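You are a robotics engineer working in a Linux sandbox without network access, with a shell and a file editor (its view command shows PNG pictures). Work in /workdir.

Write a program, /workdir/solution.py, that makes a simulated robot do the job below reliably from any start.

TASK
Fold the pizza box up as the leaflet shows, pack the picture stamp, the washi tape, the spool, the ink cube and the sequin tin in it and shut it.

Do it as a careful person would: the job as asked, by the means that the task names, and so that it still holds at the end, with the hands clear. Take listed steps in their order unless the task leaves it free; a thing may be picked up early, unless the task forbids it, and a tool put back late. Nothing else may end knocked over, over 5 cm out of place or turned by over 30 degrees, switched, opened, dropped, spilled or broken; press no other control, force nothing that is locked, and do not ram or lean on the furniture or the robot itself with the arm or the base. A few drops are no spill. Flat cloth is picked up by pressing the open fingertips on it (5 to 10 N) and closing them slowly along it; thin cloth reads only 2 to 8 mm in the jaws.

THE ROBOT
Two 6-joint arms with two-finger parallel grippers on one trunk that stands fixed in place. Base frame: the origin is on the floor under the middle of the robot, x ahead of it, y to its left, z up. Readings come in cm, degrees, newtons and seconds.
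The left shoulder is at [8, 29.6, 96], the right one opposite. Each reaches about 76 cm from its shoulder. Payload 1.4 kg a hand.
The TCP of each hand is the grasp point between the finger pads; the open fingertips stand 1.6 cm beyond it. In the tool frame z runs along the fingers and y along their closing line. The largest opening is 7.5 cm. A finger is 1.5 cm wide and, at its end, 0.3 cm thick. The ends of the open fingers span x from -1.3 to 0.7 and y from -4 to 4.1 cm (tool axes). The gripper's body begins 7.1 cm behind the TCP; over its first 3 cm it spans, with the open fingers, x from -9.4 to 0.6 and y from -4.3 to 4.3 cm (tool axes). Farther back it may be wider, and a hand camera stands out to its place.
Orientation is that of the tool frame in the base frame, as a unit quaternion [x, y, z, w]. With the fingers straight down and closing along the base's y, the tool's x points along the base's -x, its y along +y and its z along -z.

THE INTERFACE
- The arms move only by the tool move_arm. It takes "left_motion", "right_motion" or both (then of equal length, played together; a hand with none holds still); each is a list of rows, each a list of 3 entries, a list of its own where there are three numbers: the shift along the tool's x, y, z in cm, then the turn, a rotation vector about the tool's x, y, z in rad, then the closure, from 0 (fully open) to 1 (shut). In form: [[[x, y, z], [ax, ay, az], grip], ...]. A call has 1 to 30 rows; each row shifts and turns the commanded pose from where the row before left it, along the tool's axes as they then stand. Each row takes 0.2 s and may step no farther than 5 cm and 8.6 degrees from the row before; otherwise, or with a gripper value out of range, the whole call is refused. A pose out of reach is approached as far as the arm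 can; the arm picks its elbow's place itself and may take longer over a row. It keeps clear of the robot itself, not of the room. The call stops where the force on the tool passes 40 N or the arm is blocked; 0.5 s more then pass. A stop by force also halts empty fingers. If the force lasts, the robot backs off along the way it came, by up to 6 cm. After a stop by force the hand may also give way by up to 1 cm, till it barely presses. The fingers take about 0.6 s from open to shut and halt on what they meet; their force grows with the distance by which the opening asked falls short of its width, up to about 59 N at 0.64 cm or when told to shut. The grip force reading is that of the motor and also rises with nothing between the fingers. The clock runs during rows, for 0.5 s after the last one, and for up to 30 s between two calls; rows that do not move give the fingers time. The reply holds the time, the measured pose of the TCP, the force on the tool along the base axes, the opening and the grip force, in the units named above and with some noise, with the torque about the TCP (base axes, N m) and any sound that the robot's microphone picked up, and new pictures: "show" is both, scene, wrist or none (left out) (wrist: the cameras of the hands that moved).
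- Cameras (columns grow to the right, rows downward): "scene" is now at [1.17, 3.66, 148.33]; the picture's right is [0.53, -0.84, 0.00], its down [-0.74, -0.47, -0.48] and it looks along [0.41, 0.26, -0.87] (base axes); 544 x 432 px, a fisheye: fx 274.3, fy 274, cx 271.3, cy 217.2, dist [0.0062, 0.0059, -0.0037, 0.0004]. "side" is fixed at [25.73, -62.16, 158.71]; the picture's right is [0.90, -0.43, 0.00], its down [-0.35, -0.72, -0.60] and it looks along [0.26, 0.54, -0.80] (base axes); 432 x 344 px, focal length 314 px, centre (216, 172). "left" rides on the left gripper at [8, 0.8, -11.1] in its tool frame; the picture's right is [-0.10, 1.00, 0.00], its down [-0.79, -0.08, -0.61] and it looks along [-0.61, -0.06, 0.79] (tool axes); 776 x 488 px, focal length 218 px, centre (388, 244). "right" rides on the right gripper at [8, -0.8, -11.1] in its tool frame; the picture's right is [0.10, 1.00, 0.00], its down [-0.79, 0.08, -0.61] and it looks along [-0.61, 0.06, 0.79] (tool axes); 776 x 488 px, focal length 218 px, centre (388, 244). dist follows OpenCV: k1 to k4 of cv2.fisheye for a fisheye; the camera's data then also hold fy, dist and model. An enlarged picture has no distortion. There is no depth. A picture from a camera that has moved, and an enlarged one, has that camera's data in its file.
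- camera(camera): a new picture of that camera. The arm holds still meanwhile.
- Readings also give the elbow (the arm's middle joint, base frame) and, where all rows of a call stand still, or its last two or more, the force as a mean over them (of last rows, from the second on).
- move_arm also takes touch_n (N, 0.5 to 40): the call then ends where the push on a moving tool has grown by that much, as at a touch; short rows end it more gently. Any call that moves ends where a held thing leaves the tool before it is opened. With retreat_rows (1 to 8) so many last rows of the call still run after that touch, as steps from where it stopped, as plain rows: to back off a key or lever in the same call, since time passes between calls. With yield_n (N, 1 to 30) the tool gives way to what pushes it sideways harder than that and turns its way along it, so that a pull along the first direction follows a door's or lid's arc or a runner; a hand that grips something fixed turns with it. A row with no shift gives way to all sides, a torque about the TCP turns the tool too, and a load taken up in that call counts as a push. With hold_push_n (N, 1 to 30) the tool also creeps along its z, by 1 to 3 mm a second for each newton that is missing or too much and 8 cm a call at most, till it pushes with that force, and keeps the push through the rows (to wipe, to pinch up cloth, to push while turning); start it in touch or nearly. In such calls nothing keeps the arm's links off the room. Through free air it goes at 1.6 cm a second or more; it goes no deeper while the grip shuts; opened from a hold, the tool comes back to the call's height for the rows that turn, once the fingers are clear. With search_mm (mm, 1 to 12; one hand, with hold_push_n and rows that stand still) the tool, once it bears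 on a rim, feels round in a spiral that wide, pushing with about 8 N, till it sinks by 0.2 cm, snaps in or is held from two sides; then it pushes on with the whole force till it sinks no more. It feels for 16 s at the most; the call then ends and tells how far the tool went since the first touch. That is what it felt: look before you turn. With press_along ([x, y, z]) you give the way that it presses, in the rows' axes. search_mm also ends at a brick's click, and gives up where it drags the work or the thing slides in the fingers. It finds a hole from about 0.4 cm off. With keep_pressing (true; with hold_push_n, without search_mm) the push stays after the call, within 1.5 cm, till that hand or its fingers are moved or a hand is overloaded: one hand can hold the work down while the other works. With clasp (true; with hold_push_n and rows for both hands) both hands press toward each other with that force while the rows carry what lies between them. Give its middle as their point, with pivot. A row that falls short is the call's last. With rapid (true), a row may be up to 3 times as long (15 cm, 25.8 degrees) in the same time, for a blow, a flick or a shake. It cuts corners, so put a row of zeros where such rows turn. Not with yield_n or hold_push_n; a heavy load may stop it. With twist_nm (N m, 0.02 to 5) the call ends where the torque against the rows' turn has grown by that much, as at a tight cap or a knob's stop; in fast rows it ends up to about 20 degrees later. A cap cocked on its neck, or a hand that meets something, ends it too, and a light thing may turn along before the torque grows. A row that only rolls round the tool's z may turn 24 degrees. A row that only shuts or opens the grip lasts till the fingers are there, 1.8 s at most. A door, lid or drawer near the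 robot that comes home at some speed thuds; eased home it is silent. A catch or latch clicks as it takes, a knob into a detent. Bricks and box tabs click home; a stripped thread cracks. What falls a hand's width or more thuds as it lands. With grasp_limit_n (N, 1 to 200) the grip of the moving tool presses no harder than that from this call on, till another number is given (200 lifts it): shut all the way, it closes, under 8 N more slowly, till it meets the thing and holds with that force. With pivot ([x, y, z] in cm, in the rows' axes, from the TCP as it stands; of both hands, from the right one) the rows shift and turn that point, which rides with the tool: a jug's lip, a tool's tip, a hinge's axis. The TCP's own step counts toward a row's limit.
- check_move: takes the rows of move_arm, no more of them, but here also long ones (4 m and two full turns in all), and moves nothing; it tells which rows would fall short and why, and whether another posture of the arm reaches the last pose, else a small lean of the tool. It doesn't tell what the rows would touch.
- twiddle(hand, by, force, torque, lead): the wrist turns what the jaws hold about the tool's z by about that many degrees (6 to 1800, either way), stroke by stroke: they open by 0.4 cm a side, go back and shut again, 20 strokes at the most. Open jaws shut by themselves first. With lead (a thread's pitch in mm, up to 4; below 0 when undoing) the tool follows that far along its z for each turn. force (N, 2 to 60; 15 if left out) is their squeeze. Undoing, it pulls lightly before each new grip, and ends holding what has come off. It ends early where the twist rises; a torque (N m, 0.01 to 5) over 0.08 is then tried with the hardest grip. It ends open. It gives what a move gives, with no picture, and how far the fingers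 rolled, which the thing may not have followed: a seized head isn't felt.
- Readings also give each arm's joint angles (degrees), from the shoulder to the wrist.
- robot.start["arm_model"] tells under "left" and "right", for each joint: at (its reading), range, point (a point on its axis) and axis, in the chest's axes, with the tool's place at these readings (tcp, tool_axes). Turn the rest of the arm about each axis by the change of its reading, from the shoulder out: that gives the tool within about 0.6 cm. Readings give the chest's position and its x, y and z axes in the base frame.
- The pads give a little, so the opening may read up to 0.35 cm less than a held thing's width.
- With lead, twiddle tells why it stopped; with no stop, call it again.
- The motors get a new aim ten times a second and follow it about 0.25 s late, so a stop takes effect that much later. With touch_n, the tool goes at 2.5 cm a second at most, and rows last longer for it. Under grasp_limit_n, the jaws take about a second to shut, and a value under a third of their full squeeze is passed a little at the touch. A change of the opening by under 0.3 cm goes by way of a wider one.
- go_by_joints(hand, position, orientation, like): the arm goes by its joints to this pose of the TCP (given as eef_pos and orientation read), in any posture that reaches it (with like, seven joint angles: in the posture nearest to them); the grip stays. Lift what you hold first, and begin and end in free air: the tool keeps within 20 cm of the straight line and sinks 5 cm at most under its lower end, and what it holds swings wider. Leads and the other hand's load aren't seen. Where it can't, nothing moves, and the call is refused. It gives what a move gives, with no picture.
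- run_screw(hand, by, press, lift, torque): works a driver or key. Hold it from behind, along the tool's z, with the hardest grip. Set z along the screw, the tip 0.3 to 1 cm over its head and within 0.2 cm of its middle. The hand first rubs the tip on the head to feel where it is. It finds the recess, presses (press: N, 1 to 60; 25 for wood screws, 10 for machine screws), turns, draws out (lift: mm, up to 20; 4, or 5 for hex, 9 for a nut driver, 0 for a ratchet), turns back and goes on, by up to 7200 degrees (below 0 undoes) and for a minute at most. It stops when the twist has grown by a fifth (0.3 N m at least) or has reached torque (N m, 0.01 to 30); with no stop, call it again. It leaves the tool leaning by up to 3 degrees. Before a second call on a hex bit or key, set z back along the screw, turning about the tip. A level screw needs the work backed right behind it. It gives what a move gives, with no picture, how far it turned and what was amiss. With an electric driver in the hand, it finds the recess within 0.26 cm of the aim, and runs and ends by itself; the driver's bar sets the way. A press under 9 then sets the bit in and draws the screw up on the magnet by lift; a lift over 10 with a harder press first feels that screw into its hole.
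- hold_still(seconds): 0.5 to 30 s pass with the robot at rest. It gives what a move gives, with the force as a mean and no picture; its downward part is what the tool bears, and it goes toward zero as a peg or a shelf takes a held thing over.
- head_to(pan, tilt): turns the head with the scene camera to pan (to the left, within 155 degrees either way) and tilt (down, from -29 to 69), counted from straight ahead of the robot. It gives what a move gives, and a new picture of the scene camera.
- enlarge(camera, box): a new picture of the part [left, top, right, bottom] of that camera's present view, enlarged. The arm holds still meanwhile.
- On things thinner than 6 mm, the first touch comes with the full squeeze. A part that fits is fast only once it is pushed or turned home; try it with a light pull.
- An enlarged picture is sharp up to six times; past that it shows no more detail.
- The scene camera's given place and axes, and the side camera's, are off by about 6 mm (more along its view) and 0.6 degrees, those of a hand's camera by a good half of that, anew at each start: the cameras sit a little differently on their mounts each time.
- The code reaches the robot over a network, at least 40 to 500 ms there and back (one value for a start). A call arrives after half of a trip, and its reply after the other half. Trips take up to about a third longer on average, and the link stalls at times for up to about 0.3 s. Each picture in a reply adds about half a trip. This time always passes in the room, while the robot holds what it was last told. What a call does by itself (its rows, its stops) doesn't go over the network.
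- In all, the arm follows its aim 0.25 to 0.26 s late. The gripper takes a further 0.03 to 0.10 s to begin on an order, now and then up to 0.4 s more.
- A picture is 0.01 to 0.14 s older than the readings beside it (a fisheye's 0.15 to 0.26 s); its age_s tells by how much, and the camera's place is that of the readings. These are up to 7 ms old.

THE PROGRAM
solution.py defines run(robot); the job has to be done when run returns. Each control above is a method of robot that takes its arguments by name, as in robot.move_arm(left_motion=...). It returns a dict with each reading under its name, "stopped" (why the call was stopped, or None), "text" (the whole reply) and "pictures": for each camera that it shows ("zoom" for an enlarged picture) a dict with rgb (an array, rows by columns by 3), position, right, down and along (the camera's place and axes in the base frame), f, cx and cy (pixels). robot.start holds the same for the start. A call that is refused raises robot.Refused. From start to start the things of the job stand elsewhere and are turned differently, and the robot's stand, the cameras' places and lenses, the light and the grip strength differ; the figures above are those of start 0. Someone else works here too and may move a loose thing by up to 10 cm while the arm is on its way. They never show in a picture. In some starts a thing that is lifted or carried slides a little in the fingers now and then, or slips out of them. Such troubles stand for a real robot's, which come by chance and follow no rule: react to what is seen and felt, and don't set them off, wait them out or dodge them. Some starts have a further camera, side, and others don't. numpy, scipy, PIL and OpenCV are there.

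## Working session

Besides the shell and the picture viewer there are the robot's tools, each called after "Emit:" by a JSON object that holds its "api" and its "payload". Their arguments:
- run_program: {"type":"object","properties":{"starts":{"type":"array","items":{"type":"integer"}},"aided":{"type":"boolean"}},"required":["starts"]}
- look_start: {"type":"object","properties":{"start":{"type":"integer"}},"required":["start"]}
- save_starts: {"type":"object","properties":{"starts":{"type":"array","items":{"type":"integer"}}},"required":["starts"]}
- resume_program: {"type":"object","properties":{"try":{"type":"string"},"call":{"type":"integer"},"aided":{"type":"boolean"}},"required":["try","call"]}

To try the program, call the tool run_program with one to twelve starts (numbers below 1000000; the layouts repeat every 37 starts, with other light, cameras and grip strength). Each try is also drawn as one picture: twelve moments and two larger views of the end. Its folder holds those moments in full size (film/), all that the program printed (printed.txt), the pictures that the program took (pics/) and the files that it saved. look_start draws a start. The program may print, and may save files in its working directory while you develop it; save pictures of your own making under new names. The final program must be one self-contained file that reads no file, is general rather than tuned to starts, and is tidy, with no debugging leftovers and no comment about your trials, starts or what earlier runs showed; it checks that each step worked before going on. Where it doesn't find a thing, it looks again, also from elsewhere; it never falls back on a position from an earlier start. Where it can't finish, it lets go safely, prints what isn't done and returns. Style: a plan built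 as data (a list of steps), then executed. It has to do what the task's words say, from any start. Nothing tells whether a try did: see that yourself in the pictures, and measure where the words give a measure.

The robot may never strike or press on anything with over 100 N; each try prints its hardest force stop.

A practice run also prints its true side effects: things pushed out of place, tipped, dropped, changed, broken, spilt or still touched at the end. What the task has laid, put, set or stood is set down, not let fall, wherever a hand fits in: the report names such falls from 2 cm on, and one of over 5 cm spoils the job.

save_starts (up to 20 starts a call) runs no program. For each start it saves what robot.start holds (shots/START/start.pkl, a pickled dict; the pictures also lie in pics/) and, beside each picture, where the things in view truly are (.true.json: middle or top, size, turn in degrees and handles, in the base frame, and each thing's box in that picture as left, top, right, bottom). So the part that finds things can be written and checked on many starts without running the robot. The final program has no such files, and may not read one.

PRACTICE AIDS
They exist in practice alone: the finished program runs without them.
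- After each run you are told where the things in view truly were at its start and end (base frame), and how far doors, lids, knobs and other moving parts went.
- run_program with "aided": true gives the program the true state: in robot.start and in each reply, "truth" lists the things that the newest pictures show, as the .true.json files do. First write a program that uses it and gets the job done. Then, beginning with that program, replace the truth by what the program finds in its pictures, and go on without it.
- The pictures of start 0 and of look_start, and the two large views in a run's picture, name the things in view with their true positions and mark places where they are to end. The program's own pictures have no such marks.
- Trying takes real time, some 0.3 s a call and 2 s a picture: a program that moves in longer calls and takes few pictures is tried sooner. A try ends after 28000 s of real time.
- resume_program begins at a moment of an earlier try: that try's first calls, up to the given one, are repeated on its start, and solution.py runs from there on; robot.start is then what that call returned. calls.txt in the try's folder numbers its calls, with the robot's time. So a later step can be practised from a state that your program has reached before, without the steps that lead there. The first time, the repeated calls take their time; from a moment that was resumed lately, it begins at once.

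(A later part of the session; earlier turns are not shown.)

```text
done: raise the back wall
done: shut the lid
done: press the tabs home

start 390: the program ran to its end; ended at 1786 s after 783 calls; force stops 0; side effects: none; picture: runs/115_start390/film.png
truly, at the start (base frame, cm): pizza box middle [34.8, -14.8, 74.1], turned -173.0 degrees; picture stamp middle [42.5, 23.1, 75.9], turned -117.0 degrees; pizza box inside top [34.8, -15.0, 74.3], turned -173.0 degrees; washi tape middle [50.3, 18.2, 75.7], turned -123.0 degrees; spool middle [42.4, 14.5, 76.3], turned -123.0 degrees; ink cube middle [34.2, 19.6, 75.8], turned -132.0 degrees; sequin tin middle [34.8, 28.1, 75.9], turned -123.0 degrees; goods board middle [40.6, 20.2, 74.4], turned -123.0 degrees; pizza box right front ear middle [22.8, -4.9, 74.1], turned to -0.0 degrees (shut 90.0, open 0.0); pizza box front wall middle [33.4, -3.7, 74.1], turned to -0.0 degrees (shut 90.0, open 0.0); pizza box wall top middle [33.1, -0.8, 74.1], turned to -0.0 degrees (shut 90.0, open 0.0); pizza box right side middle [24.1, -16.1, 74.1], turned to -0.0 degrees (shut 90.0, open 0.0); pizza box inner wall middle [32.7, 2.0, 74.1], turned to -0.0 degrees (shut 90.0, open 0.0); pizza box left front ear middle [44.1, -2.4, 74.1], turned to -0.0 degrees (shut 90.0, open 0.0); pizza box left side middle [45.4, -13.5, 74.1], turned to -0.0 degrees (shut 90.0, open 0.0); pizza box right back ear middle [25.5, -27.2, 74.1], turned to 0.0 degrees (shut 90.0, open 0.0)
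truly, at the end (base frame, cm): pizza box middle [36.7, -11.9, 74.1], turned -171.0 degrees; picture stamp middle [34.3, -15.8, 75.4], turned 100.0 degrees; pizza box inside top [36.8, -12.0, 74.3], turned -171.0 degrees; washi tape middle [40.6, -16.3, 75.2], turned 172.0 degrees; spool middle [39.4, -11.5, 75.8], turned -70.0 degrees; ink cube middle [39.1, -7.0, 75.3], turned 10.0 degrees; sequin tin middle [33.5, -9.9, 75.4], turned 156.0 degrees; pizza box right back ear middle [32.9, -21.0, 76.7], turned to 89.4 degrees (shut 90.0, open 0.0); pizza box back wall middle [38.2, -20.5, 76.7], turned to 87.6 degrees (shut 90.0, open 0.0); pizza box left back ear middle [43.4, -19.2, 76.7], turned to 89.5 degrees (shut 90.0, open 0.0); goods board middle [40.6, 20.2, 74.4], turned -123.0 degrees; pizza box lid middle [36.9, -12.6, 79.0], turned to 94.0 degrees (shut 90.0, open 0.0); pizza box right lid wing middle [29.3, -13.6, 77.0], turned to 91.3 degrees (shut 90.0, open 0.0); pizza box right side middle [28.7, -13.2, 76.7], turned to 89.6 degrees (shut 90.0, open 0.0); pizza box left lid wing middle [44.4, -11.0, 77.0], turned to 90.1 degrees (shut 90.0, open 0.0); pizza box left side middle [44.8, -10.5, 76.7], turned to 89.5 degrees (shut 90.0, open 0.0)
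truly, parts that move: pizza box right front ear turns from 90 (shut) to 0 (open) degrees: -0 at the start, -38.5 to 156 on the way, 89.6 at the end; pizza box front wall turns from 90 (shut) to 0 (open) degrees: -0 at the start, -0.6 to 90.5 on the way, 89.5 at the end; pizza box wall top turns from 90 (shut) to 0 (open) degrees: -0 at the start, -0.1 to 97.1 on the way, 89.6 at the end; pizza box right side turns from 90 (shut) to 0 (open) degrees: -0 at the start, -0.1 to 150.9 on the way, 89.6 at the end; pizza box inner wall turns from 90 (shut) to 0 (open) degrees: -0 at the start, -0.5 to 109.2 on the way, 90.9 at the end; pizza box left front ear turns from 90 (shut) to 0 (open) degrees: -0 at the start, -31.6 to 156.4 on the way, 89.6 at the end; pizza box left side turns from 90 (shut) to 0 (open) degrees: -0 at the start, -0 to 149.3 on the way, 89.5 at the end; pizza box right back ear turns from 90 (shut) to 0 (open) degrees: 0 at the start, -38.9 to 162.5 on the way, 89.4 at the end
done: stand the sides up
done: crease the sides
done: turn the ears in
done: raise the front wall
done: roll the inner wall into its slots
done: stand the wings up
done: stand the flap up
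done: pack the goods
done: set right any that have shifted
done: raise the back wall
done: shut the lid
done: press the tabs home

start 391: the program ran to its end; ended at 1984 s after 912 calls; force stops 2, the hardest at 40 N; side effects: none; picture: runs/115_start391/film.png
truly, at the start (base frame, cm): pizza box middle [34.6, -15.0, 74.1], turned -171.0 degrees; picture stamp middle [50.0, 16.4, 75.9], turned -133.0 degrees; pizza box inside top [34.7, -15.2, 74.3], turned -171.0 degrees; washi tape middle [56.1, 9.6, 75.7], turned -139.0 degrees; spool middle [47.5, 8.2, 76.3], turned -139.0 degrees; ink cube middle [41.1, 15.4, 75.8], turned -148.0 degrees; sequin tin middle [44.0, 23.4, 75.9], turned -139.0 degrees; pizza box right side middle [24.1, -16.7, 74.1], turned to -0.0 degrees (shut 90.0, open 0.0); pizza box front wall middle [32.9, -3.9, 74.1], turned to -0.0 degrees (shut 90.0, open 0.0); pizza box right front ear middle [22.3, -5.6, 74.1], turned to -0.0 degrees (shut 90.0, open 0.0); pizza box wall top middle [32.4, -1.1, 74.1], turned to -0.0 degrees (shut 90.0, open 0.0); pizza box left side middle [45.2, -13.3, 74.1], turned to -0.0 degrees (shut 90.0, open 0.0); pizza box inner wall middle [32.0, 1.7, 74.1], turned to -0.0 degrees (shut 90.0, open 0.0); pizza box back wall middle [36.4, -26.1, 74.1], turned to -0.0 degrees (shut 90.0, open 0.0); pizza box left front ear middle [43.4, -2.2, 74.1], turned to -0.0 degrees (shut 90.0, open 0.0); pizza box right back ear middle [25.8, -27.8, 74.1], turned to 0.0 degrees (shut 90.0, open 0.0)
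truly, at the end (base frame, cm): pizza box middle [38.8, -10.6, 74.1], turned -164.0 degrees; picture stamp middle [37.1, -15.1, 75.4], turned 107.0 degrees; pizza box inside top [38.8, -10.8, 74.3], turned -164.0 degrees; washi tape middle [43.1, -14.8, 75.2], turned 115.0 degrees; spool middle [41.7, -10.8, 75.8], turned -80.0 degrees; ink cube middle [40.6, -5.8, 75.3], turned 105.0 degrees; sequin tin middle [35.3, -8.7, 75.4], turned 160.0 degrees; pizza box right back ear middle [36.0, -20.1, 76.7], turned to 89.4 degrees (shut 90.0, open 0.0); pizza box back wall middle [41.3, -19.0, 76.7], turned to 87.6 degrees (shut 90.0, open 0.0); pizza box left back ear middle [46.2, -17.2, 76.6], turned to 89.5 degrees (shut 90.0, open 0.0); pizza box right lid wing middle [31.8, -13.1, 77.1], turned to 97.6 degrees (shut 90.0, open 0.0); pizza box right side middle [30.9, -12.9, 76.7], turned to 89.5 degrees (shut 90.0, open 0.0); pizza box lid middle [39.0, -11.3, 79.1], turned to 93.6 degrees (shut 90.0, open 0.0); pizza box left lid wing middle [46.3, -8.9, 77.1], turned to 90.0 degrees (shut 90.0, open 0.0); pizza box left side middle [46.6, -8.4, 76.7], turned to 91.2 degrees (shut 90.0, open 0.0); goods board middle [47.4, 14.3, 74.4], turned -139.0 degrees
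truly, parts that move: pizza box right side turns from 90 (shut) to 0 (open) degrees: -0 at the start, -0 to 148.9 on the way, 89.5 at the end; pizza box front wall turns from 90 (shut) to 0 (open) degrees: -0 at the start, -4 to 90.5 on the way, 89.5 at the end; pizza box right front ear turns from 90 (shut) to 0 (open) degrees: -0 at the start, -30.4 to 156 on the way, 89.6 at the end; pizza box wall top turns from 90 (shut) to 0 (open) degrees: -0 at the start, -2.5 to 97.7 on the way, 86.1 at the end; pizza box left side turns from 90 (shut) to 0 (open) degrees: -0 at the start, -0 to 158.4 on the way, 91.2 at the end; pizza box inner wall turns from 90 (shut) to 0 (open) degrees: -0 at the start, -0.3 to 108.9 on the way, 94.4 at the end; pizza box back wall turns from 90 (shut) to 0 (open) degrees: -0 at the start, -6.5 to 90.5 on the way, 87.6 at the end; pizza box left front ear turns from 90 (shut) to 0 (open) degrees: -0 at the start, -63.4 to 150.4 on the way, 89.6 at the end
done: stand the sides up
done: crease the sides
done: turn the ears in
done: raise the front wall
done: roll the inner wall into its slots
done: stand the wings up
done: stand the flap up
done: pack the goods
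done: set right any that have shifted
done: raise the back wall
done: shut the lid
done: press the tabs home

start 394: the program ran to its end; ended at 1869 s after 748 calls; force stops 0; side effects: none; picture: runs/115_start394/film.png
truly, at the start (base frame, cm): pizza box middle [46.1, -7.8, 74.1], turned 142.0 degrees; picture stamp middle [43.7, 28.6, 75.9], turned -139.0 degrees; pizza box inside top [46.0, -8.0, 74.3], turned 142.0 degrees; washi tape middle [49.2, 21.2, 75.7], turned -145.0 degrees; spool middle [40.5, 20.7, 76.3], turned -145.0 degrees; ink cube middle [34.8, 28.4, 75.8], turned -154.0 degrees; sequin tin middle [38.5, 36.1, 75.9], turned -145.0 degrees; pizza box right back ear middle [30.8, -10.0, 74.1], turned to 0.0 degrees (shut 90.0, open 0.0); goods board middle [41.0, 26.6, 74.4], turned -145.0 degrees; pizza box right side middle [37.7, -1.2, 74.1], turned to -0.0 degrees (shut 90.0, open 0.0); pizza box right lid wing middle [24.7, -19.3, 74.1], turned to 0.0 degrees (shut 90.0, open 0.0); pizza box back wall middle [39.2, -16.7, 74.1], turned to -0.0 degrees (shut 90.0, open 0.0); pizza box right front ear middle [44.6, 7.6, 74.1], turned to -0.0 degrees (shut 90.0, open 0.0); pizza box lid middle [32.5, -25.1, 74.1], turned to 0.0 degrees (shut 90.0, open 0.0); pizza box front wall middle [53.0, 1.0, 74.1], turned to -0.0 degrees (shut 90.0, open 0.0); pizza box wall top middle [54.8, 3.3, 74.1], turned to -0.0 degrees (shut 90.0, open 0.0)
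truly, at the end (base frame, cm): pizza box middle [37.2, -13.6, 74.1], turned -170.0 degrees; picture stamp middle [34.7, -17.9, 75.4], turned 100.0 degrees; pizza box inside top [37.2, -13.8, 74.3], turned -170.0 degrees; washi tape middle [41.0, -18.6, 75.2], turned 151.0 degrees; spool middle [39.9, -13.1, 75.8], turned 152.0 degrees; ink cube middle [39.6, -9.2, 75.3], turned -171.0 degrees; sequin tin middle [33.8, -11.7, 75.4], turned 121.0 degrees; pizza box right back ear middle [33.3, -22.7, 76.7], turned to 89.5 degrees (shut 90.0, open 0.0); goods board middle [41.0, 26.6, 74.4], turned -145.0 degrees; pizza box back wall middle [38.6, -22.2, 76.7], turned to 87.7 degrees (shut 90.0, open 0.0); pizza box left back ear middle [43.8, -20.9, 76.7], turned to 89.5 degrees (shut 90.0, open 0.0); pizza box right lid wing middle [29.6, -15.3, 76.9], turned to 89.8 degrees (shut 90.0, open 0.0); pizza box lid middle [37.3, -14.3, 78.9], turned to 94.6 degrees (shut 90.0, open 0.0); pizza box right side middle [29.1, -15.0, 76.7], turned to 90.2 degrees (shut 90.0, open 0.0); pizza box left lid wing middle [44.8, -12.7, 76.9], turned to 89.8 degrees (shut 90.0, open 0.0); pizza box left side middle [45.2, -12.2, 76.7], turned to 89.6 degrees (shut 90.0, open 0.0)
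truly, parts that move: pizza box right back ear turns from 90 (shut) to 0 (open) degrees: 0 at the start, -40 to 162.3 on the way, 89.5 at the end; pizza box right side turns from 90 (shut) to 0 (open) degrees: -0 at the start, -0 to 151.3 on the way, 90.2 at the end; pizza box right lid wing turns from 90 (shut) to 0 (open) degrees: 0 at the start, 0 to 151.1 on the way, 89.8 at the end; pizza box back wall turns from 90 (shut) to 0 (open) degrees: -0 at the start, -0.7 to 90.5 on the way, 87.7 at the end; pizza box right front ear turns from 90 (shut) to 0 (open) degrees: -0 at the start, -39.5 to 155.6 on the way, 89.6 at the end; pizza box lid turns from 90 (shut) to 0 (open) degrees: 0 at the start, -1.2 to 94.7 on the way, 94.6 at the end; pizza box front wall turns from 90 (shut) to 0 (open) degrees: -0 at the start, -1.6 to 90.5 on the way, 89.5 at the end; pizza box wall top turns from 90 (shut) to 0 (open) degrees: -0 at the start, -0.2 to 97.2 on the way, 88.5 at the end
done: stand the sides up
done: crease the sides
done: turn the ears in
done: raise the front wall
done: roll the inner wall into its slots
done: stand the wings up
done: stand the flap up
done: pack the goods
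done: set right any that have shifted
done: raise the back wall
done: shut the lid
done: press the tabs home

start 396: the program ran to its end; ended at 2007 s after 807 calls; force stops 0; side effects: none; picture: runs/115_start396/film.png
truly, at the start (base frame, cm): pizza box middle [44.4, -19.8, 74.1], turned 163.0 degrees; picture stamp middle [48.5, 16.5, 75.9], turned -59.0 degrees; pizza box inside top [44.4, -20.0, 74.3], turned 163.0 degrees; washi tape middle [56.8, 20.5, 75.7], turned -65.0 degrees; spool middle [55.7, 11.8, 76.3], turned -65.0 degrees; ink cube middle [47.0, 7.6, 75.8], turned -74.0 degrees; sequin tin middle [40.1, 12.6, 75.9], turned -65.0 degrees; pizza box right side middle [34.2, -16.7, 74.1], turned to -0.0 degrees (shut 90.0, open 0.0); pizza box right front ear middle [37.4, -6.0, 74.1], turned to -0.0 degrees (shut 90.0, open 0.0); pizza box right back ear middle [31.0, -27.5, 74.1], turned to 0.0 degrees (shut 90.0, open 0.0); pizza box front wall middle [47.6, -9.0, 74.1], turned to -0.0 degrees (shut 90.0, open 0.0); pizza box wall top middle [48.4, -6.3, 74.1], turned to -0.0 degrees (shut 90.0, open 0.0); pizza box inner wall middle [49.3, -3.5, 74.1], turned to -0.0 degrees (shut 90.0, open 0.0); pizza box back wall middle [41.2, -30.6, 74.1], turned to -0.0 degrees (shut 90.0, open 0.0); pizza box left side middle [54.7, -22.8, 74.1], turned to -0.0 degrees (shut 90.0, open 0.0); pizza box left front ear middle [57.9, -12.1, 74.1], turned to -0.0 degrees (shut 90.0, open 0.0)
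truly, at the end (base frame, cm): pizza box middle [41.8, -10.8, 74.1], turned -170.0 degrees; picture stamp middle [39.3, -15.1, 75.4], turned -80.0 degrees; pizza box inside top [41.8, -11.0, 74.3], turned -170.0 degrees; washi tape middle [45.6, -15.8, 75.2], turned -130.0 degrees; spool middle [44.6, -10.7, 75.8], turned 163.0 degrees; ink cube middle [43.9, -6.2, 75.3], turned 100.0 degrees; sequin tin middle [38.5, -8.7, 75.4], turned -11.0 degrees; pizza box right back ear middle [38.1, -19.9, 76.6], turned to 89.5 degrees (shut 90.0, open 0.0); pizza box back wall middle [43.3, -19.4, 76.7], turned to 87.6 degrees (shut 90.0, open 0.0); pizza box left back ear middle [48.4, -18.1, 76.7], turned to 89.5 degrees (shut 90.0, open 0.0); pizza box right lid wing middle [34.5, -12.5, 77.1], turned to 97.3 degrees (shut 90.0, open 0.0); pizza box right side middle [33.8, -12.2, 76.7], turned to 91.4 degrees (shut 90.0, open 0.0); pizza box lid middle [41.9, -11.5, 79.1], turned to 93.7 degrees (shut 90.0, open 0.0); goods board middle [49.9, 13.4, 74.4], turned -65.0 degrees; pizza box left lid wing middle [49.5, -9.9, 77.1], turned to 89.8 degrees (shut 90.0, open 0.0); pizza box left side middle [49.8, -9.4, 76.7], turned to 90.3 degrees (shut 90.0, open 0.0)
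truly, parts that move: pizza box right side turns from 90 (shut) to 0 (open) degrees: -0 at the start, -0 to 158 on the way, 91.4 at the end; pizza box right front ear turns from 90 (shut) to 0 (open) degrees: -0 at the start, -62.4 to 156.5 on the way, 89.6 at the end; pizza box right back ear turns from 90 (shut) to 0 (open) degrees: 0 at the start, -62.8 to 162.1 on the way, 89.5 at the end; pizza box front wall turns from 90 (shut) to 0 (open) degrees: -0 at the start, -1 to 90.6 on the way, 89.7 at the end; pizza box wall top turns from 90 (shut) to 0 (open) degrees: -0 at the start, -1.6 to 80.2 on the way, 78.1 at the end; pizza box inner wall turns from 90 (shut) to 0 (open) degrees: -0 at the start, -0.3 to 139.2 on the way, 102.2 at the end; pizza box back wall turns from 90 (shut) to 0 (open) degrees: -0 at the start, -1.5 to 90.6 on the way, 87.6 at the end; pizza box left side turns from 90 (shut) to 0 (open) degrees: -0 at the start, -0 to 153.1 on the way, 90.3 at the end
done: stand the sides up
done: crease the sides
done: turn the ears in
done: raise the front wall
done: roll the inner wall into its slots
done: stand the wings up
done: stand the flap up
done: pack the goods
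done: set right any that have shifted
done: raise the back wall
done: shut the lid
done: press the tabs home
```

```bash
cd /workdir; N=$(ls -dt runs/*|head -1|cut -c6-8); cmp solution.py runs/${N}_start373/solution.py && echo same; python3 - $N <<'E'
from PIL import Image,ImageDraw
import glob,sys
A=Image.new('RGB',(5*380,2*465))
for i,d in enumerate(sorted(glob.glob(f'runs/{sys.argv[1]}_start*'))):
    f=sorted([p for p in glob.glob(d+'/pics/*.png') if 'left' in p or 'right' in p],key=lambda p:int(p.split('/')[-1].split('_')[0]))
    im=Image.open(f[-3]).convert('RGB').crop((188,20,588,272)).resize((380,240),Image.LANCZOS);ImageDraw.Draw(im).text((4,4),d[-3:],fill='red');A.paste(im,(i%5*380,i//5*465))
    im=Image.open(sorted(glob.glob(d+'/film/*.png'))[-1]).convert('RGB').crop((190,120,440,268)).resize((380,225),Image.LANCZOS);A.paste(im,(i%5*380,i//5*465+240))
A.save('pics/endA.png')
E
```

```text
same
```

View /workdir/pics/endA.png

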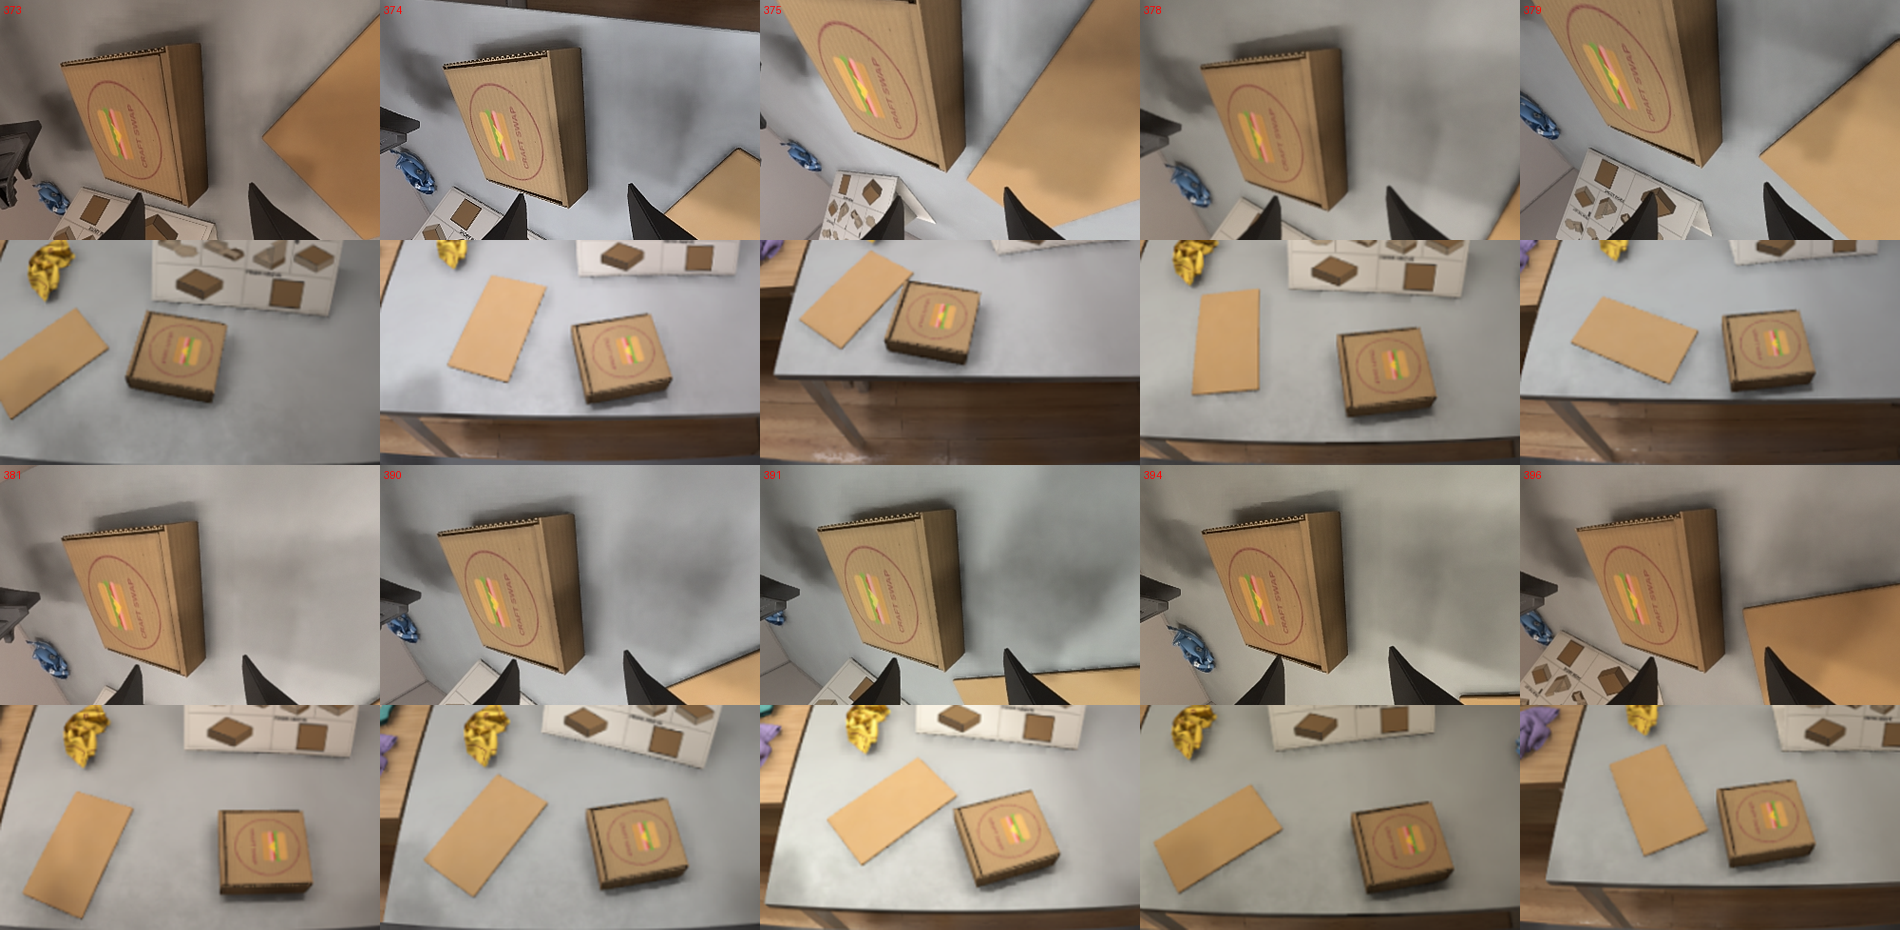

